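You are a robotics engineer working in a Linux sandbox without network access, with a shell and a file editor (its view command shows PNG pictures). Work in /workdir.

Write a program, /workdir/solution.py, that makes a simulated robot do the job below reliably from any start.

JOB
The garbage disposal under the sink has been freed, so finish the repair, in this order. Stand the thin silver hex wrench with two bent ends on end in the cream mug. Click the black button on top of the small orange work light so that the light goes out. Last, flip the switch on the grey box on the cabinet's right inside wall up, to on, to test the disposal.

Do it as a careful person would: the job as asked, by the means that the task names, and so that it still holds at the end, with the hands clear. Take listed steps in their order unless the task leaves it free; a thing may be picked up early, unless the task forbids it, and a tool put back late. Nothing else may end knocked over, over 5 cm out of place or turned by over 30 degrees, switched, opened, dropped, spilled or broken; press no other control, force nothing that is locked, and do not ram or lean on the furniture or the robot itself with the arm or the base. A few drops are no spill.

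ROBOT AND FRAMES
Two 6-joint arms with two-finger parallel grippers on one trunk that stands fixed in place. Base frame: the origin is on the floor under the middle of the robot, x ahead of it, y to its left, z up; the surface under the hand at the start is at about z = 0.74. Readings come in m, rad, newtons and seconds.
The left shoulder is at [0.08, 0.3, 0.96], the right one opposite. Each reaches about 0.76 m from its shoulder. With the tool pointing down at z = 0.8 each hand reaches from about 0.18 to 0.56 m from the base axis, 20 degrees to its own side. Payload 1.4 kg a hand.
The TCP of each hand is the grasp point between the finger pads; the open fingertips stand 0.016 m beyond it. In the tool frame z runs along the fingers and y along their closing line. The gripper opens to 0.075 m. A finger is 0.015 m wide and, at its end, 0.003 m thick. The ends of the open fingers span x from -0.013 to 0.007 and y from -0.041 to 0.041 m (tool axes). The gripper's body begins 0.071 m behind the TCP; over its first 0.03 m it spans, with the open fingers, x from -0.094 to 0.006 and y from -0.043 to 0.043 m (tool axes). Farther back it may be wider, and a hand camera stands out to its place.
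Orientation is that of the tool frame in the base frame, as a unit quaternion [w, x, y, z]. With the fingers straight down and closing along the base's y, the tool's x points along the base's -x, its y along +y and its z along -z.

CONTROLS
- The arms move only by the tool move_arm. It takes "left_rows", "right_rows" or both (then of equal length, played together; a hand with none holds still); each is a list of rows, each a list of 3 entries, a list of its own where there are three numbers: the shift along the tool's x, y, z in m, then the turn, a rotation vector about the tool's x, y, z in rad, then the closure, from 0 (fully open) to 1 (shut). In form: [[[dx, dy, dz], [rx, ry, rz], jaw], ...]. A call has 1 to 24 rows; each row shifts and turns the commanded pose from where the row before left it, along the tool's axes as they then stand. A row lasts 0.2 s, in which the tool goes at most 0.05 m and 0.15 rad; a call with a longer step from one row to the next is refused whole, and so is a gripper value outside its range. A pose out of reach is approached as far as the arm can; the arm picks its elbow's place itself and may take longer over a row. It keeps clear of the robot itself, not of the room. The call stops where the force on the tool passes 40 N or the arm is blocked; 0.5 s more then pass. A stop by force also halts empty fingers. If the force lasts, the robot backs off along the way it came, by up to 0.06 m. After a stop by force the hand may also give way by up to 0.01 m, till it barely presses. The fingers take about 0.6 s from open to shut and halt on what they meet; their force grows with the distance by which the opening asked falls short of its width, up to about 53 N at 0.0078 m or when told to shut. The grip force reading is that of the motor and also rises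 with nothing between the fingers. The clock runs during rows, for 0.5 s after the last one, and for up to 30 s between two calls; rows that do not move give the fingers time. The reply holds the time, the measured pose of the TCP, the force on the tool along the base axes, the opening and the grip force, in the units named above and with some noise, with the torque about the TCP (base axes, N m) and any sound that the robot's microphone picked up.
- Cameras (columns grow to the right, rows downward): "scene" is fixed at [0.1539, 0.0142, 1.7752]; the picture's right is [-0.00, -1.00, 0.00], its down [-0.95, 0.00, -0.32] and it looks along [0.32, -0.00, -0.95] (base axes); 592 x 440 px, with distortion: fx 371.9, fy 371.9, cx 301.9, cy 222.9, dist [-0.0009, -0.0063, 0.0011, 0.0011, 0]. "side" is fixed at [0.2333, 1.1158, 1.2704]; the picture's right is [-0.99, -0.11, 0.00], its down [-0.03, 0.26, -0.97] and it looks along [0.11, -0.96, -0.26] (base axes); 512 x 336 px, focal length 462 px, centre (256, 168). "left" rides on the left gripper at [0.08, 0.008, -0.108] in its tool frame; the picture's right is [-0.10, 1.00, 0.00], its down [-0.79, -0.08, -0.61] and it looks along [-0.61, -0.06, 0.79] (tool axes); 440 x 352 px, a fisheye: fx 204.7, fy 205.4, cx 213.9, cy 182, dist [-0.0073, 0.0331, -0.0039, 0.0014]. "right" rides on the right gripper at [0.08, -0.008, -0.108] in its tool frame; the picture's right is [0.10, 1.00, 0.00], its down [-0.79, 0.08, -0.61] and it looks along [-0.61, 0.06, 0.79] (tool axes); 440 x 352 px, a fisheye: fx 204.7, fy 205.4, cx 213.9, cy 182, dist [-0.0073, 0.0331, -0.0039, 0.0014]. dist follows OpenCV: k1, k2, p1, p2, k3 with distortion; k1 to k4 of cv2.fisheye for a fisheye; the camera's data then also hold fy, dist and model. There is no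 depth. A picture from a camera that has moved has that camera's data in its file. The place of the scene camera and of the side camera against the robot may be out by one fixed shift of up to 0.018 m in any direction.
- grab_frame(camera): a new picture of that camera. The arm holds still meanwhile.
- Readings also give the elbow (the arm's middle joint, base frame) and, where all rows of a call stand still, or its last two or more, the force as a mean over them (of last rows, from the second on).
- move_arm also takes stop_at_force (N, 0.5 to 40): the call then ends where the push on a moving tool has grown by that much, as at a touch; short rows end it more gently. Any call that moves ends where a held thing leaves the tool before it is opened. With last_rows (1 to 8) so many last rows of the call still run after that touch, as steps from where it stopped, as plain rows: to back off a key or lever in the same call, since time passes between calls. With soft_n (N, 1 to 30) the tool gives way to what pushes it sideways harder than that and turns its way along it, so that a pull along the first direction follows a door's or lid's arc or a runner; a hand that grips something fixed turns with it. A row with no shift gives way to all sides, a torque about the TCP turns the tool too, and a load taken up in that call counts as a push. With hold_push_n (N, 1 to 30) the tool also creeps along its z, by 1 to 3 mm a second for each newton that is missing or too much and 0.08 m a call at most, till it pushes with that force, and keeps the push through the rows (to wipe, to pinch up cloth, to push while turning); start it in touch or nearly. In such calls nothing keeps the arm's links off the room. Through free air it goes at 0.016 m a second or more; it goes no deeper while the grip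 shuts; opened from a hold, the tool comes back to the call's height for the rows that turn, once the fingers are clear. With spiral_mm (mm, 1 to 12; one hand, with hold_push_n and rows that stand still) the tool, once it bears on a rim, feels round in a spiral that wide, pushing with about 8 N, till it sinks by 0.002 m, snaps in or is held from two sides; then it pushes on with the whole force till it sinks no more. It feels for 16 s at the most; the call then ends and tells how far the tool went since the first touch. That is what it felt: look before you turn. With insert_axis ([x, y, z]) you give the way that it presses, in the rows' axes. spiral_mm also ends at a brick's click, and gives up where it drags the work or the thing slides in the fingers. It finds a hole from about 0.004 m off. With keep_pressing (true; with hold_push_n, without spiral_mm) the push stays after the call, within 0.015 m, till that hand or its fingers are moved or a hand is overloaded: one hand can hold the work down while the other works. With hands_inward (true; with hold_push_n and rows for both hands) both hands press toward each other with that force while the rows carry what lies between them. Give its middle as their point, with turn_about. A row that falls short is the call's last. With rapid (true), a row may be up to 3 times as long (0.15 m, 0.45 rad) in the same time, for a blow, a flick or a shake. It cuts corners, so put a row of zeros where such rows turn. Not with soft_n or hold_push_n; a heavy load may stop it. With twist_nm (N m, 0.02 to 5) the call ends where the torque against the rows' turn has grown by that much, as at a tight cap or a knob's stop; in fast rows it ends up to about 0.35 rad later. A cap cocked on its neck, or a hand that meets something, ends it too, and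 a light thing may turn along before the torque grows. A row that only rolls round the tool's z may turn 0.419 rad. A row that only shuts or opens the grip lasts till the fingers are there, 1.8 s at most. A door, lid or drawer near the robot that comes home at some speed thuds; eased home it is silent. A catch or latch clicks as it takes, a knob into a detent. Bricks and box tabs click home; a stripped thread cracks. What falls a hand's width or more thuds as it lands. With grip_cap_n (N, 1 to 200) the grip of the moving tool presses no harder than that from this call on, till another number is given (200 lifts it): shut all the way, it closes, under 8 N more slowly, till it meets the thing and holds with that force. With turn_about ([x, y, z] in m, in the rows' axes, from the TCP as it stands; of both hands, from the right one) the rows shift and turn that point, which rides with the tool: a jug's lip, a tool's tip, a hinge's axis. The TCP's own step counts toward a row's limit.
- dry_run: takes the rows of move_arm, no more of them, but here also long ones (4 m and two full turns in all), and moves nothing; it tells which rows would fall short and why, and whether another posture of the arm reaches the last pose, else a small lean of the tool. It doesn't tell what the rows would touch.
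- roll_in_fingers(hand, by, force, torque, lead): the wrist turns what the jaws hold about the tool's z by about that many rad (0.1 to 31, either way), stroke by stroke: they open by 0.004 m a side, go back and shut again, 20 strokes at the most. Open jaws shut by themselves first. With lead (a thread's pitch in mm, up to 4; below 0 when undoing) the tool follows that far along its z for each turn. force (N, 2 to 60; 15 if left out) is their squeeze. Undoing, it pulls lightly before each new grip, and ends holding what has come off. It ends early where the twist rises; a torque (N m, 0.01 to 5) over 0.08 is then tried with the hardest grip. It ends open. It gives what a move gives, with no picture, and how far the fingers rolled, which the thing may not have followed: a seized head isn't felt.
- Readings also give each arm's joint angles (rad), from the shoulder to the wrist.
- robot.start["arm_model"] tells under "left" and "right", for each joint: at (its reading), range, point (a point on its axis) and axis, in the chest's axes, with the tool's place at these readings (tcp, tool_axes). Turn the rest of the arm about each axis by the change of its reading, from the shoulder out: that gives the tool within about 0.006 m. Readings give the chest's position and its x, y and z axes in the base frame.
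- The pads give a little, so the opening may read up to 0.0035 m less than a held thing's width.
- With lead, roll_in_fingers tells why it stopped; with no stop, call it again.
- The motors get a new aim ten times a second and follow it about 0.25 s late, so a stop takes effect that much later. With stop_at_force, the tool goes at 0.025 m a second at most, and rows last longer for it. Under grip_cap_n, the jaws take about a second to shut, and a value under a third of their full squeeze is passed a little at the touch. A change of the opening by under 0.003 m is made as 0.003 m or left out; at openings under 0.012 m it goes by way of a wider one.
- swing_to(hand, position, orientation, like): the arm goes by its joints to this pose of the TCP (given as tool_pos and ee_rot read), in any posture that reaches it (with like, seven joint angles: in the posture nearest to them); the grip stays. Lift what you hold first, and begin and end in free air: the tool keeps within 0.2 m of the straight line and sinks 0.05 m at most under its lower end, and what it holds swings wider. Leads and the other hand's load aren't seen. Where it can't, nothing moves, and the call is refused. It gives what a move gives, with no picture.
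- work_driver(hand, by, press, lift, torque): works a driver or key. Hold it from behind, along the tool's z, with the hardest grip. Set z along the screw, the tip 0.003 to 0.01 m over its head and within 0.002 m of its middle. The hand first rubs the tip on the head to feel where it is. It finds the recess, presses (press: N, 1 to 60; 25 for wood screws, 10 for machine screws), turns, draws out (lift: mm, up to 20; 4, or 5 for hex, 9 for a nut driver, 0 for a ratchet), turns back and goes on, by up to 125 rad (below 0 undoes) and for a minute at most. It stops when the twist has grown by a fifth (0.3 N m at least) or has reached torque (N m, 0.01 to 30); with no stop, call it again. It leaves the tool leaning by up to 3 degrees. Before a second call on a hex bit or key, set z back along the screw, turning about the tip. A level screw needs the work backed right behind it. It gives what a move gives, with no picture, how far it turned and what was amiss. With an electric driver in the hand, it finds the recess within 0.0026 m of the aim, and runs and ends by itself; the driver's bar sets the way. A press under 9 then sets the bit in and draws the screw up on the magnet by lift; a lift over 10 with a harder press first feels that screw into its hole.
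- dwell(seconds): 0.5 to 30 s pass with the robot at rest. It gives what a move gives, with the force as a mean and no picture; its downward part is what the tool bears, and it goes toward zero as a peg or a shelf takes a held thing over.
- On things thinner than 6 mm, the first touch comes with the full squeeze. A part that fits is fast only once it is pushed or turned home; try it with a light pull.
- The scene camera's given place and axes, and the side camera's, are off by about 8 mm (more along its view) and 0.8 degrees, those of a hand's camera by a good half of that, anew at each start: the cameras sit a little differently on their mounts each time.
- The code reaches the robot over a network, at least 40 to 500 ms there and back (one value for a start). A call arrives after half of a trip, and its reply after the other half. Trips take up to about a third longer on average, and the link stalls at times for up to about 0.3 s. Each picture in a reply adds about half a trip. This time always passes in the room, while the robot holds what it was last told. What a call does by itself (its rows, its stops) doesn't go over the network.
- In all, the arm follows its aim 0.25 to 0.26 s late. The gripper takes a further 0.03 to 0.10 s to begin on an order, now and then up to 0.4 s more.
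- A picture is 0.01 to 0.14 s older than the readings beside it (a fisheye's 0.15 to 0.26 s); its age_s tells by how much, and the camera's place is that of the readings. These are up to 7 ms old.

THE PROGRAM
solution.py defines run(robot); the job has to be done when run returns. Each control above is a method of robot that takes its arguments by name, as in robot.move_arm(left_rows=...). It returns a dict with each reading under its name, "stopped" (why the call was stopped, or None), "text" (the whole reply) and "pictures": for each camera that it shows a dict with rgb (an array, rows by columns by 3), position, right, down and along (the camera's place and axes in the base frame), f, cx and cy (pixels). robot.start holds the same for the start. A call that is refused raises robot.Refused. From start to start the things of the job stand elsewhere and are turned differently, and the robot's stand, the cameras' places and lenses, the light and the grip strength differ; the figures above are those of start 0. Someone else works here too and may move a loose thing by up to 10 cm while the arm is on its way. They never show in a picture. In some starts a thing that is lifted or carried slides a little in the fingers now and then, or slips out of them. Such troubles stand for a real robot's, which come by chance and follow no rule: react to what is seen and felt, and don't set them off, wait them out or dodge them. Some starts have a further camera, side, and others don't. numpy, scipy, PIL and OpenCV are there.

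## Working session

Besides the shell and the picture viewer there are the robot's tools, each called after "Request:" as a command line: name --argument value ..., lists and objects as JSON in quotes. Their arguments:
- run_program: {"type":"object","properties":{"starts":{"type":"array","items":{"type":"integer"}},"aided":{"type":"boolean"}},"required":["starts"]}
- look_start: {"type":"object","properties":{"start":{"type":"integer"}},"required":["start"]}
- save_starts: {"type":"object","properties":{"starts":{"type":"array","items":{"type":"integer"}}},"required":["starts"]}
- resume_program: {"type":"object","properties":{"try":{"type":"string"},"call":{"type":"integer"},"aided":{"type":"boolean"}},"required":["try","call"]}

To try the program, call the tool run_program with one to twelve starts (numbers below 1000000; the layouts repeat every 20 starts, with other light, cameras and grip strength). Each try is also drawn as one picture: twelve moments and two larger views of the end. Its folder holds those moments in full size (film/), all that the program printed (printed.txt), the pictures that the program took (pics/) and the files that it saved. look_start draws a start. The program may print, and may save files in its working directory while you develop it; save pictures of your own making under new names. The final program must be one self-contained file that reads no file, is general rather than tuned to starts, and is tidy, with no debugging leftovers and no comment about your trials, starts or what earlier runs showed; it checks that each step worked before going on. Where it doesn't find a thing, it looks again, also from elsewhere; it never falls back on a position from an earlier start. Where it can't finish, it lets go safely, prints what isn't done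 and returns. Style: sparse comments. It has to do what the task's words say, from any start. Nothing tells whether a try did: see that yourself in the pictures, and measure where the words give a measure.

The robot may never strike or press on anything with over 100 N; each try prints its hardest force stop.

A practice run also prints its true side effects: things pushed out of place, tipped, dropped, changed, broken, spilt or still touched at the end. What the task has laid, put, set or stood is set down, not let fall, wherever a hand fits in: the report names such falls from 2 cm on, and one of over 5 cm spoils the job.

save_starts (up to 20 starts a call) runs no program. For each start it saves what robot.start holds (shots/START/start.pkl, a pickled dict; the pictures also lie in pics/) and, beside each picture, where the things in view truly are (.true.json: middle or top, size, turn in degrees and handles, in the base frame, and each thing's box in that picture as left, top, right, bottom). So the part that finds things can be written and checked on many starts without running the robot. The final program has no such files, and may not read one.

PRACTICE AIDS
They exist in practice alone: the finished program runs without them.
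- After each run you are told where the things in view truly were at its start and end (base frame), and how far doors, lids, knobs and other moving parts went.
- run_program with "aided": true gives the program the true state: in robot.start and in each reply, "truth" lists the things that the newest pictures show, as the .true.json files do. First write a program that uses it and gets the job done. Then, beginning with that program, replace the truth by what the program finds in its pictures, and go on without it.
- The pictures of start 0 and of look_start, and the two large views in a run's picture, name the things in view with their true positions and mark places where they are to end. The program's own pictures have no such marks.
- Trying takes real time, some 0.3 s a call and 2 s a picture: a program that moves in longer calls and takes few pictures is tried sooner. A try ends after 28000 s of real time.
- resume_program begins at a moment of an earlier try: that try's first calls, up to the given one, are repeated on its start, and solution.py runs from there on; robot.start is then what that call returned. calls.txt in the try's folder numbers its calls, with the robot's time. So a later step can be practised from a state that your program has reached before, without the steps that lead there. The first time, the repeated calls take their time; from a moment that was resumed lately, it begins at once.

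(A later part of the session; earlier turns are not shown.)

Request:
run_program --starts '[300,302,304,305,307,311,313,316]' --aided true

```text
start 300: the program ran to its end; ended at 282 s after 138 calls; force stops 2, the hardest at 40 N; side effects: none; picture: runs/030_start300/film.png
truly, at the start (base frame, m): offset hex wrench middle [0.297, 0.125, 0.743], turned -40.0 degrees; mug middle [0.327, -0.141, 0.787], turned 176.0 degrees; work light button middle [0.378, 0.25, 0.825], slid to -0.0 (shut 0.0, open 0.003); disposal switch middle [0.717, -0.039, 1.034], turned to -25.0 degrees (shut -25.0, open 25.0); work light middle [0.378, 0.25, 0.781], turned -90.0 degrees; radish end middle [0.495, -0.27, 0.751], turned 25.0 degrees; radish end middle [0.483, -0.225, 0.75], turned -5.0 degrees; water pump pliers middle [0.493, 0.179, 0.748], turned -82.0 degrees; radish end middle [0.495, -0.18, 0.751], turned -35.0 degrees; adjustable spanner middle [0.42, 0.48, 0.748], turned -90.0 degrees; tongs middle [0.595, -0.276, 0.755], turned -90.0 degrees; flat screwdriver middle [0.593, 0.21, 0.755], turned -96.0 degrees; right cabinet door middle [0.607, -0.328, 1.047], turned to 177.0 degrees (shut 0.0, open 178.0); scrubbing brush middle [0.472, -0.54, 0.782], turned -5.0 degrees; carrot end middle [0.513, -0.067, 0.755], turned -90.0 degrees; scrap bowl middle [0.513, -0.05, 0.774], turned -90.0 degrees
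truly, at the end (base frame, m): offset hex wrench middle [0.361, -0.149, 0.8], turned -64.0 degrees; mug middle [0.327, -0.141, 0.787], turned 176.0 degrees; work light button middle [0.378, 0.25, 0.825], slid to -0.0 (shut 0.0, open 0.003); disposal switch middle [0.717, -0.039, 1.046], turned to 25.0 degrees (shut -25.0, open 25.0); adjustable spanner middle [0.42, 0.48, 0.748], turned -90.0 degrees; scrubbing brush middle [0.472, -0.54, 0.782], turned -5.0 degrees; work light middle [0.378, 0.25, 0.781], turned -90.0 degrees; sponge middle [0.45, 0.655, 0.756]; right cabinet door middle [0.607, -0.328, 1.047], turned to 177.0 degrees (shut 0.0, open 178.0); radish end middle [0.495, -0.27, 0.751], turned 25.0 degrees
truly, parts that move: work light button slides from 0 (shut) to 3 (open) mm: -0 at the start, -0 to 1.6 on the way, -0 at the end; disposal switch turns from -25 (shut) to 25 (open) degrees: -25 at the start, -25 to 25 on the way, 25 at the end; right cabinet door turns from 0 (shut) to 178 (open) degrees: 177 at the start, 177 to 177 on the way, 177 at the end; tank temperature dial turns from -70 (shut) to 70 (open) degrees: 0 at the start, 0 to 0 on the way, 0 at the end
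Starting over, as the wrench slipped out of the fingers.

start 302: the program ran to its end; ended at 336 s after 126 calls; force stops 1, the hardest at 40 N; side effects: none; picture: runs/030_start302/film.png
truly, at the start (base frame, m): offset hex wrench middle [0.38, -0.022, 0.743], turned -166.0 degrees; mug middle [0.364, -0.269, 0.787], turned 165.0 degrees; work light button middle [0.418, 0.2, 0.825], slid to -0.0 (shut 0.0, open 0.003); disposal switch middle [0.767, -0.089, 1.034], turned to -25.0 degrees (shut -25.0, open 25.0); work light middle [0.418, 0.2, 0.781], turned -90.0 degrees; radish end middle [0.523, -0.275, 0.75], turned -5.0 degrees; adjustable spanner middle [0.47, 0.43, 0.748], turned -90.0 degrees; radish end middle [0.535, -0.32, 0.751], turned 25.0 degrees; radish end middle [0.535, -0.23, 0.751], turned -35.0 degrees; water pump pliers middle [0.533, 0.129, 0.748], turned -82.0 degrees; carrot end middle [0.553, -0.117, 0.755], turned -90.0 degrees; tongs middle [0.635, -0.326, 0.755], turned -90.0 degrees; scrap bowl middle [0.553, -0.1, 0.774], turned -90.0 degrees; carrot end middle [0.538, -0.091, 0.755], turned -10.0 degrees; flat screwdriver middle [0.633, 0.16, 0.755], turned -96.0 degrees; carrot end middle [0.568, -0.092, 0.755], turned -50.0 degrees
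truly, at the end (base frame, m): offset hex wrench middle [0.395, -0.272, 0.8], turned -149.0 degrees; mug middle [0.364, -0.27, 0.787], turned 165.0 degrees; work light button middle [0.418, 0.2, 0.825], slid to -0.0 (shut 0.0, open 0.003); disposal switch middle [0.767, -0.089, 1.046], turned to 25.0 degrees (shut -25.0, open 25.0); adjustable spanner middle [0.47, 0.43, 0.748], turned -90.0 degrees; sponge middle [0.5, 0.605, 0.756]; scrubbing brush middle [0.522, -0.59, 0.782], turned -5.0 degrees; work light middle [0.418, 0.2, 0.781], turned -90.0 degrees; right cabinet door middle [0.657, -0.378, 1.047], turned to 177.0 degrees (shut 0.0, open 178.0)
truly, parts that move: work light button slides from 0 (shut) to 3 (open) mm: -0 at the start, -0 to 2.1 on the way, -0 at the end; disposal switch turns from -25 (shut) to 25 (open) degrees: -25 at the start, -25 to 25 on the way, 25 at the end; right cabinet door turns from 0 (shut) to 178 (open) degrees: 177 at the start, 177 to 177 on the way, 177 at the end; tank temperature dial turns from -70 (shut) to 70 (open) degrees: 0 at the start, 0 to 0 on the way, 0 at the end
Starting over, as the wrench slipped out of the fingers.

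start 304: the program ran to its end; ended at 346 s after 153 calls; force stops 0; side effects: none; picture: runs/030_start304/film.png
truly, at the start (base frame, m): offset hex wrench middle [0.284, -0.027, 0.743], turned -95.0 degrees; mug middle [0.58, -0.163, 0.787], turned -60.0 degrees; work light button middle [0.247, 0.177, 0.825], slid to -0.0 (shut 0.0, open 0.003); disposal switch middle [0.747, 0.268, 1.034], turned to -25.0 degrees (shut -25.0, open 25.0); flat screwdriver middle [0.428, 0.301, 0.755], turned -51.0 degrees; water pump pliers middle [0.379, 0.208, 0.748], turned -37.0 degrees; work light middle [0.247, 0.177, 0.781], turned -45.0 degrees; adjustable spanner middle [0.17, 0.424, 0.748], turned -45.0 degrees; carrot end middle [0.559, 0.077, 0.755], turned -5.0 degrees; scrap bowl middle [0.555, 0.06, 0.774], turned -45.0 degrees; carrot end middle [0.539, 0.056, 0.755], turned 35.0 degrees; carrot end middle [0.567, 0.048, 0.755], turned -45.0 degrees; radish end middle [0.658, -0.085, 0.75], turned 40.0 degrees; radish end middle [0.634, -0.045, 0.751], turned 10.0 degrees; radish end middle [0.698, -0.108, 0.751], turned 70.0 degrees; sponge middle [0.067, 0.569, 0.756]
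truly, at the end (base frame, m): offset hex wrench middle [0.584, -0.134, 0.801], turned -156.0 degrees; mug middle [0.58, -0.162, 0.787], turned -60.0 degrees; work light button middle [0.247, 0.177, 0.825], slid to -0.0 (shut 0.0, open 0.003); disposal switch middle [0.747, 0.268, 1.046], turned to 25.0 degrees (shut -25.0, open 25.0); adjustable spanner middle [0.17, 0.424, 0.748], turned -45.0 degrees; sponge middle [0.067, 0.569, 0.756]; flat screwdriver middle [0.428, 0.301, 0.755], turned -51.0 degrees; work light middle [0.247, 0.177, 0.781], turned -45.0 degrees; water pump pliers middle [0.379, 0.208, 0.748], turned -37.0 degrees; white bottle cap middle [0.316, 0.889, 1.009], turned -173.0 degrees
truly, parts that move: work light button slides from 0 (shut) to 3 (open) mm: -0 at the start, -0 to 2 on the way, -0 at the end; disposal switch turns from -25 (shut) to 25 (open) degrees: -25 at the start, -25 to 25 on the way, 25 at the end; right cabinet door turns from 0 (shut) to 178 (open) degrees: 177 at the start, 177 to 177 on the way, 177 at the end; tank temperature dial turns from -70 (shut) to 70 (open) degrees: 0 at the start, 0 to 0 on the way, 0 at the end
Starting over, as the wrench slipped out of the fingers.

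start 305: the program ran to its end; ended at 262 s after 114 calls; force stops 0; side effects: none; picture: runs/030_start305/film.png
truly, at the start (base frame, m): offset hex wrench middle [0.345, 0.192, 0.743], turned 52.0 degrees; mug middle [0.403, -0.083, 0.787], turned 162.0 degrees; work light button middle [0.435, 0.312, 0.825], slid to -0.0 (shut 0.0, open 0.003); disposal switch middle [0.817, 0.061, 1.034], turned to -25.0 degrees (shut -25.0, open 25.0); work light middle [0.435, 0.312, 0.781], turned -90.0 degrees; water pump pliers middle [0.55, 0.241, 0.748], turned -82.0 degrees; radish end middle [0.552, -0.208, 0.751], turned 25.0 degrees; radish end middle [0.54, -0.163, 0.75], turned -5.0 degrees; scrubbing brush middle [0.572, -0.44, 0.782], turned -5.0 degrees; radish end middle [0.552, -0.118, 0.751], turned -35.0 degrees; flat screwdriver middle [0.65, 0.272, 0.755], turned -96.0 degrees; tongs middle [0.653, -0.214, 0.755], turned -90.0 degrees; adjustable spanner middle [0.52, 0.58, 0.748], turned -90.0 degrees; carrot end middle [0.555, 0.021, 0.755], turned -10.0 degrees; right cabinet door middle [0.707, -0.228, 1.047], turned to 177.0 degrees (shut 0.0, open 178.0); scrap bowl middle [0.57, 0.012, 0.774], turned -90.0 degrees
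truly, at the end (base frame, m): offset hex wrench middle [0.435, -0.096, 0.8], turned -56.0 degrees; mug middle [0.403, -0.083, 0.787], turned 162.0 degrees; work light button middle [0.435, 0.312, 0.825], slid to -0.0 (shut 0.0, open 0.003); disposal switch middle [0.817, 0.061, 1.046], turned to 25.0 degrees (shut -25.0, open 25.0); work light middle [0.435, 0.312, 0.781], turned -90.0 degrees; scrubbing brush middle [0.572, -0.44, 0.782], turned -5.0 degrees; adjustable spanner middle [0.52, 0.58, 0.748], turned -90.0 degrees
truly, parts that move: work light button slides from 0 (shut) to 3 (open) mm: -0 at the start, -0 to 1.3 on the way, -0 at the end; disposal switch turns from -25 (shut) to 25 (open) degrees: -25 at the start, -25 to 25 on the way, 25 at the end; right cabinet door turns from 0 (shut) to 178 (open) degrees: 177 at the start, 177 to 177 on the way, 177 at the end; tank temperature dial turns from -70 (shut) to 70 (open) degrees: 0 at the start, 0 to 0 on the way, 0 at the end
Starting over, as the wrench slipped out of the fingers.

start 307: the program ran to its end; ended at 326 s after 150 calls; force stops 1, the hardest at 40 N; side effects: none; picture: runs/030_start307/film.png
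truly, at the start (base frame, m): offset hex wrench middle [0.362, 0.195, 0.743], turned 152.0 degrees; mug middle [0.356, -0.116, 0.787], turned 65.0 degrees; work light button middle [0.385, 0.31, 0.825], slid to -0.0 (shut 0.0, open 0.003); disposal switch middle [0.767, -0.039, 1.034], turned to -25.0 degrees (shut -25.0, open 25.0); work light middle [0.385, 0.31, 0.781], turned -90.0 degrees; water pump pliers middle [0.5, 0.239, 0.748], turned -82.0 degrees; radish end middle [0.502, -0.21, 0.751], turned 25.0 degrees; radish end middle [0.49, -0.165, 0.75], turned -5.0 degrees; adjustable spanner middle [0.47, 0.48, 0.748], turned -90.0 degrees; flat screwdriver middle [0.6, 0.27, 0.755], turned -96.0 degrees; radish end middle [0.502, -0.12, 0.751], turned -35.0 degrees; tongs middle [0.603, -0.216, 0.755], turned -90.0 degrees; scrubbing brush middle [0.522, -0.54, 0.782], turned -5.0 degrees; right cabinet door middle [0.657, -0.328, 1.047], turned to 177.0 degrees (shut 0.0, open 178.0); carrot end middle [0.505, 0.019, 0.755], turned -10.0 degrees; scrap bowl middle [0.52, 0.01, 0.774], turned -90.0 degrees
truly, at the end (base frame, m): offset hex wrench middle [0.344, -0.117, 0.799], turned 74.0 degrees; mug middle [0.356, -0.116, 0.787], turned 65.0 degrees; work light button middle [0.385, 0.31, 0.825], slid to -0.0 (shut 0.0, open 0.003); disposal switch middle [0.767, -0.039, 1.046], turned to 25.0 degrees (shut -25.0, open 25.0); work light middle [0.385, 0.31, 0.781], turned -90.0 degrees; adjustable spanner middle [0.47, 0.48, 0.748], turned -90.0 degrees; scrubbing brush middle [0.522, -0.54, 0.782], turned -5.0 degrees; water pump pliers middle [0.5, 0.239, 0.748], turned -82.0 degrees
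truly, parts that move: work light button slides from 0 (shut) to 3 (open) mm: -0 at the start, -0 to 1.4 on the way, -0 at the end; disposal switch turns from -25 (shut) to 25 (open) degrees: -25 at the start, -25 to 25 on the way, 25 at the end; right cabinet door turns from 0 (shut) to 178 (open) degrees: 177 at the start, 177 to 177 on the way, 177 at the end; tank temperature dial turns from -70 (shut) to 70 (open) degrees: 0 at the start, 0 to 0 on the way, 0 at the end
Starting over, as the wrench slipped out of the fingers.

start 311: the program ran to its end; ended at 281 s after 119 calls; force stops 0; side effects: none; picture: runs/030_start311/film.png
truly, at the start (base frame, m): offset hex wrench middle [0.283, 0.12, 0.743], turned 174.0 degrees; mug middle [0.326, -0.061, 0.787], turned -113.0 degrees; work light button middle [0.374, 0.2, 0.825], slid to -0.0 (shut 0.0, open 0.003); disposal switch middle [0.717, -0.089, 1.034], turned to -25.0 degrees (shut -25.0, open 25.0); work light middle [0.374, 0.2, 0.781], turned -90.0 degrees; radish end middle [0.479, -0.275, 0.75], turned -5.0 degrees; radish end middle [0.491, -0.32, 0.751], turned 25.0 degrees; adjustable spanner middle [0.42, 0.43, 0.748], turned -90.0 degrees; radish end middle [0.491, -0.23, 0.751], turned -35.0 degrees; water pump pliers middle [0.489, 0.129, 0.748], turned -82.0 degrees; tongs middle [0.591, -0.326, 0.755], turned -90.0 degrees; carrot end middle [0.509, -0.117, 0.755], turned -90.0 degrees; scrap bowl middle [0.509, -0.1, 0.774], turned -90.0 degrees; carrot end middle [0.494, -0.091, 0.755], turned -10.0 degrees; flat screwdriver middle [0.589, 0.16, 0.755], turned -96.0 degrees; right cabinet door middle [0.607, -0.378, 1.047], turned to 177.0 degrees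 (shut 0.0, open 178.0)
truly, at the end (base frame, m): offset hex wrench middle [0.35, -0.052, 0.801], turned 119.0 degrees; mug middle [0.326, -0.061, 0.787], turned -113.0 degrees; work light button middle [0.374, 0.2, 0.825], slid to -0.0 (shut 0.0, open 0.003); disposal switch middle [0.717, -0.089, 1.046], turned to 25.0 degrees (shut -25.0, open 25.0); adjustable spanner middle [0.42, 0.43, 0.748], turned -90.0 degrees; scrubbing brush middle [0.472, -0.59, 0.782], turned -5.0 degrees; sponge middle [0.45, 0.605, 0.756]; right cabinet door middle [0.607, -0.378, 1.047], turned to 177.0 degrees (shut 0.0, open 178.0); work light middle [0.374, 0.2, 0.781], turned -90.0 degrees; radish end middle [0.491, -0.32, 0.751], turned 25.0 degrees; radish end middle [0.479, -0.275, 0.75], turned -5.0 degrees
truly, parts that move: work light button slides from 0 (shut) to 3 (open) mm: -0 at the start, -0 to 2.1 on the way, -0 at the end; disposal switch turns from -25 (shut) to 25 (open) degrees: -25 at the start, -25 to 25 on the way, 25 at the end; right cabinet door turns from 0 (shut) to 178 (open) degrees: 177 at the start, 177 to 177 on the way, 177 at the end; tank temperature dial turns from -70 (shut) to 70 (open) degrees: 0 at the start, 0 to 0 on the way, 0 at the end
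Starting over, as the wrench slipped out of the fingers.

start 313: the program ran to its end; ended at 279 s after 118 calls; force stops 0; side effects: none; picture: runs/030_start313/film.png
truly, at the start (base frame, m): offset hex wrench middle [0.328, -0.045, 0.743], turned -39.0 degrees; mug middle [0.377, -0.28, 0.787], turned -65.0 degrees; work light button middle [0.475, 0.15, 0.825], slid to -0.0 (shut 0.0, open 0.003); disposal switch middle [0.817, -0.139, 1.034], turned to -25.0 degrees (shut -25.0, open 25.0); adjustable spanner middle [0.52, 0.38, 0.748], turned -90.0 degrees; work light middle [0.475, 0.15, 0.781], turned -90.0 degrees; radish end middle [0.58, -0.325, 0.75], turned -5.0 degrees; radish end middle [0.592, -0.28, 0.751], turned -35.0 degrees; radish end middle [0.592, -0.37, 0.751], turned 25.0 degrees; carrot end middle [0.61, -0.167, 0.755], turned -90.0 degrees; scrap bowl middle [0.61, -0.15, 0.774], turned -90.0 degrees; carrot end middle [0.595, -0.141, 0.755], turned -10.0 degrees; carrot end middle [0.625, -0.142, 0.755], turned -50.0 degrees; water pump pliers middle [0.59, 0.079, 0.748], turned -82.0 degrees; sponge middle [0.55, 0.555, 0.756]; tongs middle [0.692, -0.376, 0.755], turned -90.0 degrees
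truly, at the end (base frame, m): offset hex wrench middle [0.387, -0.257, 0.801], turned -120.0 degrees; mug middle [0.377, -0.28, 0.787], turned -65.0 degrees; work light button middle [0.475, 0.15, 0.825], slid to -0.0 (shut 0.0, open 0.003); disposal switch middle [0.817, -0.139, 1.046], turned to 25.0 degrees (shut -25.0, open 25.0); adjustable spanner middle [0.52, 0.38, 0.748], turned -90.0 degrees; sponge middle [0.55, 0.555, 0.756]
truly, parts that move: work light button slides from 0 (shut) to 3 (open) mm: -0 at the start, -0 to 2 on the way, -0 at the end; disposal switch turns from -25 (shut) to 25 (open) degrees: -25 at the start, -25 to 25 on the way, 25 at the end; right cabinet door turns from 0 (shut) to 178 (open) degrees: 177 at the start, 177 to 177 on the way, 177 at the end; tank temperature dial turns from -70 (shut) to 70 (open) degrees: 0 at the start, 0 to 0 on the way, 0 at the end
Starting over, as the wrench slipped out of the fingers.

start 316: the program ran to its end; ended at 258 s after 60 calls; force stops 0; side effects: jam wrench on the floor; picture: runs/030_start316/film.png
truly, at the start (base frame, m): offset hex wrench middle [0.51, 0.006, 0.743], turned 150.0 degrees; mug middle [0.29, -0.175, 0.787], turned -67.0 degrees; work light button middle [0.611, 0.096, 0.825], slid to -0.0 (shut 0.0, open 0.003); disposal switch middle [0.762, -0.464, 1.034], turned to -25.0 degrees (shut -25.0, open 25.0); radish end middle [0.39, -0.291, 0.751], turned -80.0 degrees; radish end middle [0.349, -0.314, 0.75], turned -50.0 degrees; radish end middle [0.326, -0.354, 0.751], turned -20.0 degrees; carrot end middle [0.482, -0.223, 0.755], turned -135.0 degrees; scrap bowl middle [0.494, -0.211, 0.774], turned -135.0 degrees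; tongs middle [0.393, -0.43, 0.755], turned -135.0 degrees; carrot end middle [0.49, -0.195, 0.755], turned -55.0 degrees; carrot end middle [0.511, -0.216, 0.755], turned -95.0 degrees; work light middle [0.611, 0.096, 0.781], turned -135.0 degrees; right cabinet door middle [0.48, -0.59, 1.047], turned to 177.0 degrees (shut 0.0, open 178.0); scrubbing brush middle [0.235, -0.644, 0.782], turned -50.0 degrees; water pump pliers middle [0.642, -0.035, 0.748], turned -127.0 degrees
truly, at the end (base frame, m): offset hex wrench middle [0.386, 0.068, 0.003], turned -164.0 degrees; mug middle [0.289, -0.175, 0.787], turned -67.0 degrees; work light button middle [0.611, 0.096, 0.825], slid to -0.0 (shut 0.0, open 0.003); disposal switch middle [0.762, -0.464, 1.034], turned to -25.0 degrees (shut -25.0, open 25.0); right cabinet door middle [0.48, -0.59, 1.047], turned to 177.0 degrees (shut 0.0, open 178.0); scrubbing brush middle [0.235, -0.644, 0.782], turned -50.0 degrees; radish end middle [0.326, -0.354, 0.751], turned -20.0 degrees; tongs middle [0.393, -0.43, 0.755], turned -135.0 degrees; radish end middle [0.349, -0.314, 0.75], turned -50.0 degrees; radish end middle [0.39, -0.291, 0.751], turned -80.0 degrees
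truly, parts that move: work light button slides from 0 (shut) to 3 (open) mm: -0 at the start, -0 to -0 on the way, -0 at the end; disposal switch turns from -25 (shut) to 25 (open) degrees: -25 at the start, -25 to -25 on the way, -25 at the end; right cabinet door turns from 0 (shut) to 178 (open) degrees: 177 at the start, 177 to 177 on the way, 177 at the end
Starting over, as the wrench slipped out of the fingers.
Stopped, as the wrench is nowhere to be seen. Not done: stand the wrench in the mug; click the work light off; flip the disposal switch on.
```

```bash
cd /workdir/dev; ls; cat mk.sh; wc -l p*.py; ls /workdir /workdir/runs | tail -60
```

```text
aided1.py
aidlib.py
bak018
bak028
body1.txt
cam.py
clean.py
dbg.py
e1.py
e2.py
e3.py
e4.py
e5.py
ed.py
ex.sh
fake.py
fing.pkl
kin.py
lib.py
mk.sh
mk4.sh
mkexp.py
o.txt
ov.py
p1_geom.py
p2a_view.py
p2b_switch.py
p2c_things.py
p3_plan.py
p4_robot.py
p5_wrench.py
p6_light.py
p7_flip.py
p8_main.py
probe1.py
rep.sh
rep2.sh
sh.py
slip.py
solution_018.py
sw.sh
swrep.sh
t1.py
t_bowl.py
t_btn.py
t_cab.py
t_cover.py
t_crop.py
t_dry.py
t_fing.py
t_fing2.py
t_flick.py
t_fork.py
t_hand.py
t_held.py
t_light.py
t_light2.py
t_lines.py
t_mean.py
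t_mug.py
t_plan.py
t_plan2.py
t_plate.py
t_plate2.py
t_plate3.py
t_plate4.py
t_push.py
t_rod.py
t_same.py
t_tone.py
t_wr.py
t_wr2.py
util.py
vlog.py
z1.py
z2.py
z3.py
z4.py
z4.txt
z5.py
z6.py
cd /workdir/dev
cat p1_geom.py p2a_view.py p2b_switch.py p2c_things.py p3_plan.py p4_robot.py p5_wrench.py p6_light.py p7_flip.py p8_main.py > clean.py
if [ "$1" = clean ]; then cp clean.py ../solution.py; else cat clean.py dbg.py > ../solution.py; fi
python -m pyflakes clean.py 2>/dev/null; python -c "import ast;ast.parse(open('/workdir/solution.py').read())"; wc -l clean.py
  276 p1_geom.py
  256 p2a_view.py
   79 p2b_switch.py
  323 p2c_things.py
  194 p3_plan.py
  265 p4_robot.py
  147 p5_wrench.py
   56 p6_light.py
   86 p7_flip.py
   28 p8_main.py
   29 probe1.py
 1739 total
025_start100
025_start101
025_start102
025_start104
025_start109
025_start112
025_start116
025_start117
025_start118
025_start130
026_start102
026_start103
026_start105
026_start107
026_start108
026_start111
026_start112
026_start113
026_start114
026_start115
026_start116
026_start117
027_start116
027_start118
027_start130
027_start201
027_start203
027_start205
027_start208
027_start209
027_start210
027_start212
028_start202
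028_start204
028_start206
028_start207
028_start213
028_start214
028_start218
028_start221
029_start12723
029_start15904
029_start19085
029_start22266
029_start25447
029_start28628
029_start31809
029_start34998
029_start38179
029_start4180
029_start7361
029_start9542
030_start300
030_start302
030_start304
030_start305
030_start307
030_start311
030_start313
030_start316
```

```bash
cd /workdir/dev; cat p5_wrench.py
```

```text
# ---------------------------------------------------------------- step 1: the wrench

def hover_over_wrench(job, grasps, middle, way):
    """Bring a hand close over the wrench, following it where it has been moved."""
    height, close = 0.1, False
    for count in range(10):
        arm, pose = job.only(way.hand), drawn_back(pick_pose(middle, way), height)
        if close:
            arm.settle(pose, PINCH, 0.004)
        else:
            arm.travel(pose, 0.075)
        found = job.sight("wrench", arm.look(), middle, 0.14)
        if not found and height > 0.11:
            break
        if not found:
            height += 0.03
            continue
        off = norm(found[0][:2] - middle[:2])
        if count == 0 and off < 0.04:
            job.room.nudge(found[0] - middle)
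        middle, yaw, twist = found
        before, way = way, grasps.choose(middle, yaw, way if off < 0.045 else None)
        if off > 0.045 or not alike(way, before) or abs(way.angle - before.angle) > 0.15:
            height, close = 0.1, False
        elif close and off < 0.015:
            return arm, middle, way, twist
        elif not close:
            height, close = 0.04, True
    raise Lost("the wrench is not where it was")


def take_wrench(job, middle, yaw, missed):
    """Pinch the wrench and lift it; returns the arm that holds it."""
    grasps = Grasps(job.room, list(missed))
    way = grasps.choose(middle, yaw)
    missed.append((middle, way))
    arm, middle, way, twist = hover_over_wrench(job, grasps, middle, way)
    pose = pick_pose(middle, way)
    arm.settle(lifted(pose, 0.018), PINCH, 0.002, 0.03)
    arm.sink(pose[0] + pose[1] @ PINCH, PINCH, 0.025)
    arm.grip(0.0)
    if not 0.003 < arm.opening() < 0.012:
        arm.grip(0.03)
        raise Lost("the fingers missed the wrench")
    missed.pop()
    arm.held = Held(way.angle, way.reach, np.pi * (twist > 0))
    arm.shift(0.04 * UP, 0.008)
    if way.reach == FREE:
        see_wrench_in_hand(arm)
    arm.shift(0.08 * UP)
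    return arm


def lay_wrench(job, arm):
    """Lay the wrench on bare table where it can be taken better."""
    way = Way(arm.hand, 0.0, arm.held.angle, arm.held.reach)
    pose = pick_pose(*Grasps(job.room).resting_place(way, arm.point(PINCH)))
    arm.travel(drawn_back(pose, 0.1))
    arm.settle(lifted(pose, 0.03), PINCH, 0.005)
    arm.sink(pose[0] + pose[1] @ PINCH, PINCH, 0.03)
    arm.shift(0.005 * UP)
    arm.held = None
    arm.grip(0.03)


def see_wrench_in_hand(arm):
    view = arm.look()
    arm.held.measure(view)
    return view


def hover_over_mug(job, arm):
    """Bring the wrench's foot just over the mug, also where that has been moved; returns the tool's frame or None."""
    room, held = job.room, arm.held
    for _ in range(6):
        top, angle, plan = room.posts["mug"][0], held.angle, best_stand(room, arm.hand, held)
        if not plan:
            break
        frame = plan[0]
        arm.travel(viewing_pose(top, frame, held))
        found = job.sight("mug", see_wrench_in_hand(arm), top, 0.13)
        if not found:
            view = arm.overlook(top)
            if not (view and job.sight("mug", view, top, 0.2) or job.sight("mug", job.look())):
                break
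        elif norm(found[0][:2] - top[:2]) < 0.045 and abs(held.angle - angle) < 0.12:
            arm.settle(viewing_pose(found[0], frame, held), held.foot, 0.006)
            top, found = found[0], job.sight("mug", see_wrench_in_hand(arm), found[0], 0.06)
            if found and norm(found[0] - top) < 0.02:
                arm.settle(stand_pose(found[0], frame, held, 0.02), held.foot, 0.003)
                top, score = find_mug(see_wrench_in_hand(arm), found[0], 0.04)
                if norm(top[:2] - found[0][:2]) < 0.02 * ramp(score, 0.05, 0.35) and abs(held.angle - angle) < 0.2:
                    return frame
    return None


def lower_into_mug(job, arm, frame):
    """Set the wrench on the mug's floor and let go; returns whether it got there."""
    held = arm.held
    top = job.room.posts["mug"][0]
    for above in (-0.025, -0.068):
        arm.settle(stand_pose(top, frame, held, above), held.foot, 0.004)
    pose = stand_pose(top, frame, held, MUG_FLOOR + ROD - MUG_TOP)
    if arm.sink(pose[0] + frame @ held.foot, held.foot, 0.01, 2) > 0.025:
        return False
    arm.shift(0.005 * UP)
    arm.held = None
    arm.grip(0.022)
    return True


def move_wrench(job, middle, yaw, missed):
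    """Take the wrench to the mug, or else lay it better; returns whether it was let go in the mug."""
    arm = take_wrench(job, middle, yaw, missed)
    for _ in range(3 if arm.held.reach > SHAFT / 2 else 0):
        frame = hover_over_mug(job, arm)
        if frame is None:
            break
        if lower_into_mug(job, arm, frame):
            return True
        arm.withdraw()
    lay_wrench(job, arm)
    return False


def stand_wrench(job):
    wrench, missed = job.locate("wrench"), []
    for _ in range(8):
        top = job.locate("mug")[0]
        empty, released = mouth(job.scene, top), False
        job.room.bare = bare_table(job.scene, wrench_line(*wrench))
        try:
            released = move_wrench(job, *wrench[:2], missed)
        except Lost as reason:
            print(f"Starting over, as {reason}.")
        job.survey()
        filled = job.seen["mug"] and new_in_mouth(empty, mouth(job.scene, job.seen["mug"][0])) > 0.09
        if filled and (released or not job.surveyed("wrench")):
            return
        wrench = job.search("wrench")
        if not wrench and released:
            return
        if not wrench:
            raise Trouble("the wrench is nowhere to be seen")
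    raise Trouble("the wrench would not stay in hand")
```

```bash
cd /workdir/dev; cat p3_plan.py p4_robot.py
```

```text
# ---------------------------------------------------------------- choosing poses

# How to take the wrench: the yaw of its end on the camera's side, the hand's lean, the pinch's distance from that end.
Way = namedtuple("Way", "hand end angle reach")
FREE = SHAFT - 0.023


def merit(room, hand, poses, opening, skip=(), load=None):
    """How well the arm can take these poses: up to 2.5, or None if it cannot."""
    free, gap, over = 0.3, 0.04, 0.025
    for pose in poses:
        q = inverse(hand, *pose)
        if q is None or slack(q) < 0.08:
            return None
        spheres = balls(hand, q, opening, load)
        gaps = room.gaps(hand, spheres, skip)
        gaps[TIP_BALLS + NECK_BALLS] += 0.02
        free, gap, over = min(free, slack(q)), min(gap, gaps.min()), min(over, room.over_clutter(spheres))
        if gap < 0.008:
            return None
    return 1.0 + free / 0.3 + gap / 0.04 + over / 0.05


def pick_pose(middle, way):
    return placed(middle - (way.reach - SHAFT / 2) * heading(way.end), tool_frame(way.end + np.pi, -way.angle), PINCH)


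def pick_merit(room, middle, way, skip=()):
    pose = pick_pose(np.r_[middle[:2], TABLE + ROD], way)
    low = merit(room, way.hand, [pose], 0.03, skip)
    high = low and merit(room, way.hand, [drawn_back(pose, 0.04), drawn_back(pose, 0.1)], 0.075, skip)
    return high and min(low, high)


def stand_pose(top, frame, held, above, back=0.0):
    """The hand with the wrench's foot so far above the mug's rim and so far back from its place in the mug."""
    ahead = frame[:, 2] * [1, 1, 0] / norm(frame[:2, 2])
    return placed(top + above * UP - back * ahead + 0.4 * (frame @ (held.foot - PINCH)) * [1, 1, 0], frame, held.foot)


def viewing_pose(top, frame, held):
    """The hand so far back that its camera sees the whole rim."""
    return stand_pose(top, frame, held, 0.035, np.interp(frame[2, 2], [-0.5, -0.2], [0.045, 0.085]))


def best_stand(room, hand, held, leans=(0.2, 0.28, 0.36)):
    """Tool frame and merit for standing the wrench in the mug, leaning a little away from the hand; or None."""
    top, options = np.r_[room.posts["mug"][0][:2], MUG_TOP], []
    for lean, yaw in itertools.product(leans, np.radians(np.arange(-170, 180, 10))):
        frame = tool_frame(yaw, np.pi / 2 - held.angle - lean)
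        poses = [stand_pose(top, frame, held, *at) for at in ((MUG_FLOOR - MUG_TOP,), (0.02,), (-0.02, 0.06))]
        value = merit(room, hand, poses + [viewing_pose(top, frame, held)], 0.03, ("mug", "handle"))
        if value:
            q = inverse(hand, *poses[0])
            options.append((frame, value - 0.1 * abs(q[4]) - 0.1 * abs(q[5]) - 2 * (lean - 0.2)))
    return best_of(options) if options else None


def alike(way, other):
    return way.hand == other.hand and abs(wrap(way.end - other.end)) < 0.3 and way.reach == other.reach


class Grasps:
    """Chooses how to take the wrench: to go straight into the mug, or else to be laid better first."""
    UPRIGHT = np.radians([18, 14, 10, 6, 3])
    ANY = np.radians([20, 10, 0, -6, -12, -20, -28, -36, -44])

    def __init__(self, room, missed=()):
        self.room, self.missed, self.stands, self.resort = room, missed, {}, 0

    def stand(self, hand, angle):
        if (hand, angle) not in self.stands:
            best = best_stand(self.room, hand, Held(angle, FREE, np.pi / 2), (0.2, 0.28))
            self.stands[hand, angle] = best and best[1]
        return self.stands[hand, angle]

    def options(self, middle, yaw, angles, reaches, skip=()):
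        ways = itertools.starmap(Way, itertools.product(SIDE, (yaw, yaw + np.pi), angles, reaches))
        rated = ((way, pick_merit(self.room, middle, way, skip)) for way in ways)
        return [(way, value + 0.5 * way.angle) for way, value in rated if value]

    def direct(self, middle, yaw):
        rated = ((way, value, self.stand(way.hand, way.angle))
                 for way, value in self.options(middle, yaw, self.UPRIGHT, [FREE]))
        return [(way, min(value, stand) + 0.3 * (value + stand)) for way, value, stand in rated if stand]

    def choose(self, middle, yaw, taken=None):
        """The best way, keeping to one already taken where that is sound, and shunning those that missed."""
        loose = partial(self.options, middle, yaw, self.ANY, (FREE, SHAFT / 2, SHAFT - FREE))
        resorts = partial(self.direct, middle, yaw), loose, partial(loose, ("handle",))
        for resort in range(self.resort if taken else 0, len(resorts)):
            options = resorts[resort]()
            if options:
                break
        else:
            raise Trouble("the wrench is out of reach")
        self.resort = resort if taken else 0
        weights = [(way, -1) for place, way in self.missed if norm(place - middle) < 0.04]
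        weights += [(taken, 2)] if taken else []

        def leaning(way):
            return sum(weight * (1 + (way.angle == other.angle)) for other, weight in weights if alike(way, other))

        return best_of((way, value + leaning(way)) for way, value in options)[0]

    def resting_place(self, way, start):
        """Middle and way for laying the wrench on bare table, from where it can be taken well."""
        spots, yaws = [], np.radians(np.arange(0, 360, 15))
        for x, y, yaw in grid(np.arange(0.26, 0.6, 0.025), np.arange(-0.35, 0.36, 0.025), yaws):
            middle = np.array([x, y, TABLE + ROD])
            bare = min(self.room.bareness(middle + np.outer([-0.05, 0, 0.05], heading(yaw))).min(), 0.07)
            value = bare > 0.03 and pick_merit(self.room, middle, way._replace(end=yaw))
            if value:
                spots.append((middle, yaw, min(value, 3.2) + 20 * bare - norm(middle - start)))
        spots = sorted(spots, key=lambda spot: -spot[2])[:200]
        spots = [(middle, way._replace(end=yaw), value + best_of(ways)[1])
                 for middle, yaw, value in spots for ways in [self.direct(middle, yaw)] if ways]
        if not spots:
            raise Trouble("no place to lay the wrench for a better grasp")
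        return best_of(spots)[:2]


def best_press(room, button):
    """Hand and tool frame for pressing the button with the shut fingertips."""
    options = []
    for hand, (tilt, swing) in itertools.product(SIDE, np.radians(grid(range(-5, 66, 10), range(-60, 61, 20)))):
        away = button - root(hand)
        frame = tool_frame(np.arctan2(away[1], away[0]) + swing, tilt)
        pose = placed(button, frame, TIP)
        value = merit(room, hand, [pose, lifted(pose, 0.08), lifted(pose, -0.015)], 0.0, ("light",))
        if value:
            options.append((hand, frame, value - 0.6 * abs(tilt - 0.1) - 0.3 * abs(swing)))
    if not options:
        raise Trouble("the work light is out of reach")
    return best_of(options)[:2]


# The lever's lower outer corner while it is off, about its pivot.
CORNER = np.array([-0.0204, 0.0, -0.0131])
LEAST_BEND = 0.27


class Flick:
    """A way to lift the lever: with the back of the shut fingers, or the outside of the upper open one."""

    def __init__(self, hand, inward, yaw, rise, roll):
        self.hand, self.frame = hand, tool_frame(inward + yaw, np.pi / 2 + rise, roll)
        self.ahead = heading(inward + yaw)
        self.opening = 0.072 if roll else 0.0
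        self.contact = np.array([0.0, 0.0405, 0.008]) if roll else np.array([-0.010, 0.0, 0.007])
        self.style = rise - 0.6 * abs(yaw + 0.2) - (0.1 if roll else 0.2)

    def posture(self, cabinet, back, down=0.011):
        pivot, axes = cabinet
        point = pivot + axes @ CORNER - down * UP - back * self.ahead
        q = inverse(self.hand, *placed(point, self.frame, self.contact), LEAST_BEND)
        if q is None:
            raise Trouble("the switch is out of reach")
        return q

    def stand_off(self, cabinet, back):
        """The pose before the lever, as far back as asked or else as far as the arm can."""
        while True:
            try:
                return forward(self.hand, self.posture(cabinet, back))
            except Trouble:
                back -= 0.01
                if back < 0.05:
                    raise

    def short(self, cabinet):
        """By how much the stretched arm stops short of its place under the lever."""
        p, frame = forward(self.hand, self.posture(cabinet, 0.0, 0.0))
        return norm(p + frame @ self.contact - cabinet[0] - cabinet[1] @ CORNER)

    def merit(self, room):
        try:
            postures, short = [self.posture(room.cabinet, back) for back in (0.0, 0.06)], self.short(room.cabinet)
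        except Trouble:
            return -np.inf
        gap = min(np.delete(room.gaps(self.hand, balls(self.hand, q, self.opening)), TIP_BALLS).min() for q in postures)
        free = min(np.delete(np.minimum(q - Q_LOW, Q_HIGH - q), 2).min() for q in postures)
        return (min(gap, 0.02) / 0.02 + 100 * min(gap - 0.006, 0) + min(postures[0][2] - CRANK, 0.5) + min(free, 0.4)
                - 150 * short + self.style)


def best_flick(room, hands):
    inward = np.arctan2(room.cabinet[1][1, 0], room.cabinet[1][0, 0])
    leans = [(rise, 0) for rise in (12, 16, 20, 25)] + [(rise, 80) for rise in (-4, 0, 5)]
    options = [Flick(hand, inward, *np.radians([yaw, *lean]))
               for hand, yaw, lean in itertools.product(hands, range(-48, 13, 3), leans)]
    return max(options, key=lambda flick: flick.merit(room))


# ---------------------------------------------------------------- driving the arms

class Arm:
    """One arm with its camera, and the pose it was last told to hold."""

    def __init__(self, job, hand):
        self.job, self.hand, self.held = job, hand, None
        self.p, self.frame = self.pose()
        self.jaw = float(np.clip(1 - self.opening() / 0.075, 0, 1))
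        picture = job.robot.start["pictures"][hand]
        self.eye = HandEye(picture, self.p, self.frame)
        self.eye.learn(picture, self.opening())

    def reading(self, name):
        return np.array(self.job.last[f"{self.hand}_{name}"], float)

    def opening(self):
        return float(self.reading("opening"))

    def joints(self):
        a, s = self.reading("joint angles"), SIDE[self.hand]
        return np.array([-s * a[0], a[1], a[3], a[4], s * (a[5] - np.pi / 2), -s * a[6]])

    def pose(self):
        return self.reading("tool_pos"), forward(self.hand, self.joints())[1]

    def point(self, offset):
        p, frame = self.pose()
        return p + frame @ offset

    def command(self):
        q = inverse(self.hand, self.p, self.frame, 0.05)
        return self.joints() if q is None else q

    def look(self):
        return self.eye.view(self.job.picture(self.hand), self.opening())

    def play(self, poses, opening=None, pace=0.049):
        """Go through the poses; returns why the arm stopped early, or None."""
        if opening is not None:
            self.jaw = float(np.clip(1 - opening / 0.075, 0, 1))
        steps = [step for leg in zip([(self.p, self.frame)] + poses, poses) for step in spaced(leg, pace)]
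        for first in range(0, len(steps), 24):
            batch = [(self.p, self.frame)] + steps[first:first + 24]
            rows = [[(a[1].T @ (b[0] - a[0])).tolist(), rotvec(a[1].T @ b[1]).tolist(), self.jaw]
                    for a, b in zip(batch, batch[1:])]
            reply = self.job.call("move_arm", **{f"{self.hand}_rows": rows})
            stopped = reply["stopped"] or ("fell short" if "out of reach" in reply["text"] else None)
            self.p, self.frame = batch[-1]
            if stopped:
                self.relax()
            if self.held and self.opening() < 0.003:
                self.held = None
                raise Lost("the wrench slipped out of the fingers")
            if stopped:
                return stopped
        return None

    def relax(self):
        """Take the measured posture as the command, so that the arm presses on nothing."""
        q, s = bounded(self.joints()), SIDE[self.hand]
        self.p, self.frame = forward(self.hand, q)
        try:
            stopped = self.job.call("swing_to", hand=self.hand, position=self.p.tolist(),
                                    orientation=np.roll(Rotation.from_matrix(self.frame).as_quat(), 1).tolist(),
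                                    like=[-s * q[0], q[1], 0.0, q[2], q[3], s * q[4] + np.pi / 2, -s * q[5]])["stopped"]
        except self.job.robot.Refused:
            stopped = True
        if stopped:
            self.p, self.frame = self.pose()

    def shift(self, by, pace=0.02, opening=None):
        return self.play([(self.p + by, self.frame)], opening, pace)

    def grip(self, opening):
        return self.play([(self.p, self.frame)], opening)

    def steer(self, goal, opening=None):
        """Go to a commanded posture by the joints."""
        start, goal = self.command(), bounded(goal)
        count = int(np.abs(goal - start).max() / 0.025) + 1
        return self.play([forward(self.hand, q) for q in np.linspace(start, goal, count + 1)[1:]], opening)

    def reach(self, goal, offset, within, opening=None, tries=6):
        """Correct the command for sag and friction until a point of the tool is measured where this posture has it."""
        for gain in [1.0] + [0.6] * (tries - 1):
            stopped = self.steer(self.command() + gain * (goal - self.joints()), opening)
            if stopped or self.miss(goal, offset) < within:
                break
        return stopped

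    def miss(self, goal, offset):
        p, frame = forward(self.hand, goal)
        return norm(p + frame @ offset - self.point(offset))

    def settle(self, pose, offset, within, opening=None):
        goal = inverse(self.hand, *pose, 0.2)
        if goal is None:
            raise Trouble(f"the {self.hand} arm cannot reach its work")
        return self.reach(goal, offset, within, opening)

    def sink(self, point, offset, beyond, patience=3):
        """Lower a point of the tool by small steps till it bears near the given place, or is so far beyond it."""
        heights = [self.point(offset)[2]]
        clicks = self.job.clicks
        while len(heights) < 20 and heights[-1] > point[2] - beyond and clicks == self.job.clicks:
            if self.shift(np.r_[0.4 * (point - self.point(offset))[:2].clip(-0.005, 0.005), -0.003]):
                break
            heights.append(self.point(offset)[2])
            steps = patience if heights[-1] < point[2] + 0.008 else 7
            if len(heights) > steps and heights[-1 - steps] - heights[-1] < 0.003:
                break
        return self.point(offset)[2] - point[2]

    def give(self, offset, force):
        """The joints are soft: this much more command makes a point of the tool push with the given force."""
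        return jacobian(self.hand, self.joints(), offset).T @ force / STIFFNESS

    def travel(self, pose, opening=None):
        """Go to a pose through free air."""
        if norm(self.pose()[0] - self.p) > 0.025:
            self.relax()
        room = self.job.room
        room.arms = {name: balls(name, arm.joints(), load=arm.held) for name, arm in self.job.arms.items()}
        goal = inverse(self.hand, *pose)
        path = goal is not None and find_path(room, self.hand, bounded(self.joints()), goal,
                                              max(self.opening(), opening or 0), self.held)
        if not path:
            raise Trouble(f"no clear way for the {self.hand} arm")
        poses = [(self.p, self.frame)] + [forward(self.hand, q) for q in path[1:]]
        return self.play(spaced(poses, 0.022 if self.held else 0.036), opening)

    def withdraw(self):
        """Back off from low work, first along the fingers."""
        if self.pose()[0][2] < TABLE + 0.16:
            if not self.held:
                self.shift(-0.04 * self.frame[:, 2], 0.012)
            self.shift(max(TABLE + 0.16 + 0.08 * bool(self.held) - self.p[2], 0) * UP)

    def overlook(self, place):
        """A picture of the table round a place from well above it."""
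        away = np.arctan2(*(place - root(self.hand))[1::-1])
        for height, tilt in itertools.product((0.26, 0.22), (0.3, 0.6, 0.9)):
            pose = np.r_[place[:2], TABLE + height] - 0.15 * (tilt - 0.3) * heading(away), tool_frame(away, tilt)
            if merit(self.job.room, self.hand, [pose], 0.075, load=self.held):
                self.travel(pose, None if self.held else 0.075)
                return self.look()
        return None

    def park(self, swing=0.8):
        """Go out of the way of the other arm and of the scene camera."""
        room = self.job.room
        self.withdraw()
        for yaw in SIDE[self.hand] * np.arange(swing, -0.3, -0.1):
            pose = root(self.hand) + 0.24 * heading(yaw) + 0.08 * UP, tool_frame(yaw, 0.6)
            spheres = balls(self.hand, inverse(self.hand, *pose), load=self.held)
            if room.gaps(self.hand, spheres)[ARM_BALL_COUNT:].min() > 0.06:
                break
        for _ in range(3):
            if norm(self.p - pose[0]) < 0.005 or not self.travel(pose, None if self.held else 0.075):
                break
        room.arms[self.hand] = balls(self.hand, self.joints(), load=self.held)


def spaced(poses, pace):
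    """Poses at even steps along the way through the given ones."""
    legs = [(a, b[0] - a[0], rotvec(a[1].T @ b[1])) for a, b in zip(poses, poses[1:])]
    way = np.cumsum([0] + [max(norm(shift), 0.33 * norm(spin)) + 1e-9 for _, shift, spin in legs])
    steps = []
    for at in np.interp(np.linspace(0, way[-1], int(way[-1] / pace) + 2)[1:], way, np.arange(len(way))):
        (p, frame), shift, spin = legs[min(int(at), len(legs) - 1)]
        part = at - min(int(at), len(legs) - 1)
        steps.append((p + part * shift, frame @ turn(part * spin)))
    return steps


def bounded(q):
    """The posture kept off the joints' stops and off a straight elbow."""
    return np.clip(q, Q_LOW + [0.01, 0.01, 0.13, 0.01, 0.01, 0.01], Q_HIGH - 0.01)


# For each thing: its finder, its height, and the least score in the scene's and in a hand's picture.
THINGS = {"wrench": (find_wrench, TABLE + ROD, 0.5, 0.55), "mug": (find_mug, MUG_TOP, 0.62, 0.4),
          "light": (find_button, BUTTON_TOP, 0.27, 0.42), "bowl": (find_bowl, BOWL_TOP, 0.4, 1.0)}


class Job:
    """The robot, and what it has seen of the room."""

    def __init__(self, robot):
        self.robot, self.last, self.room, self.clicks = robot, dict(robot.start), Room(), 0
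        self.arms = {hand: Arm(self, hand) for hand in SIDE}
        self.cabinets = find_cabinet(View(robot.start["pictures"]["scene"]))
        self.room.cabinet = self.cabinets[0][:2]
        self.scene, self.seen, self.guesses = None, {}, {}

    def call(self, name, **arguments):
        reply = getattr(self.robot, name)(**arguments)
        self.last.update(reply)
        self.clicks += len(re.findall(r"heard:.*click", reply["text"]))
        return reply

    def picture(self, camera):
        time.sleep(0.25)
        return self.call("grab_frame", camera=camera)["pictures"][camera]

    def look(self):
        view = View(self.picture("scene"))
        for arm in self.arms.values():
            view.hide(balls(arm.hand, arm.joints(), load=arm.held))
        return view

    def sight(self, name, view, near=None, radius=0.55):
        """The place of a thing in a picture (of the wrench also its yaw and handedness), or None."""
        finder, height, *least = THINGS[name]
        *found, score = finder(view, np.r_[(Room.MIDDLE if near is None else near)[:2], height], radius)
        self.guesses[name] = found[0]
        if score < least[view.fisheye]:
            return None
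        if name == "mug":
            self.room.posts.update(mug=(found[0], 0.04), handle=(found[0] - 0.012 * UP, 0.07))
        elif name != "wrench":
            self.room.posts[name] = found[0], {"light": 0.032, "bowl": BOWL_R + 0.002}[name]
        return found

    def survey(self, swing=0.8):
        """Park the arms and note the tall things that the scene camera shows."""
        for arm in self.arms.values():
            arm.park(swing)
        self.scene = self.look()
        self.seen = {name: self.sight(name, self.scene) for name in ("mug", "light", "bowl")}

    def surveyed(self, name):
        if name not in self.seen:
            self.seen[name] = self.sight(name, self.scene)
        return self.seen[name]

    def search(self, name):
        """A thing's place from the last survey; else look again with the arms elsewhere, then with the hands."""
        if not self.surveyed(name):
            self.survey(1.4)
        if self.surveyed(name):
            return self.seen[name]
        for place in [self.guesses[name]] + list(grid([0.33, 0.5], [0.3, 0.1, -0.1, -0.3], [TABLE])):
            arm = self.only("left" if place[1] > 0 else "right")
            view = arm.overlook(place)
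            found = view and self.sight(name, view, place, 0.2)
            if found:
                return found
        return None

    def locate(self, name):
        found = self.search(name)
        if not found:
            raise Trouble(f"the {name} is nowhere to be seen")
        return found

    def only(self, hand):
        """This arm, with the other one out of its way."""
        for arm in self.arms.values():
            if arm.hand != hand:
                arm.park()
        return self.arms[hand]
```

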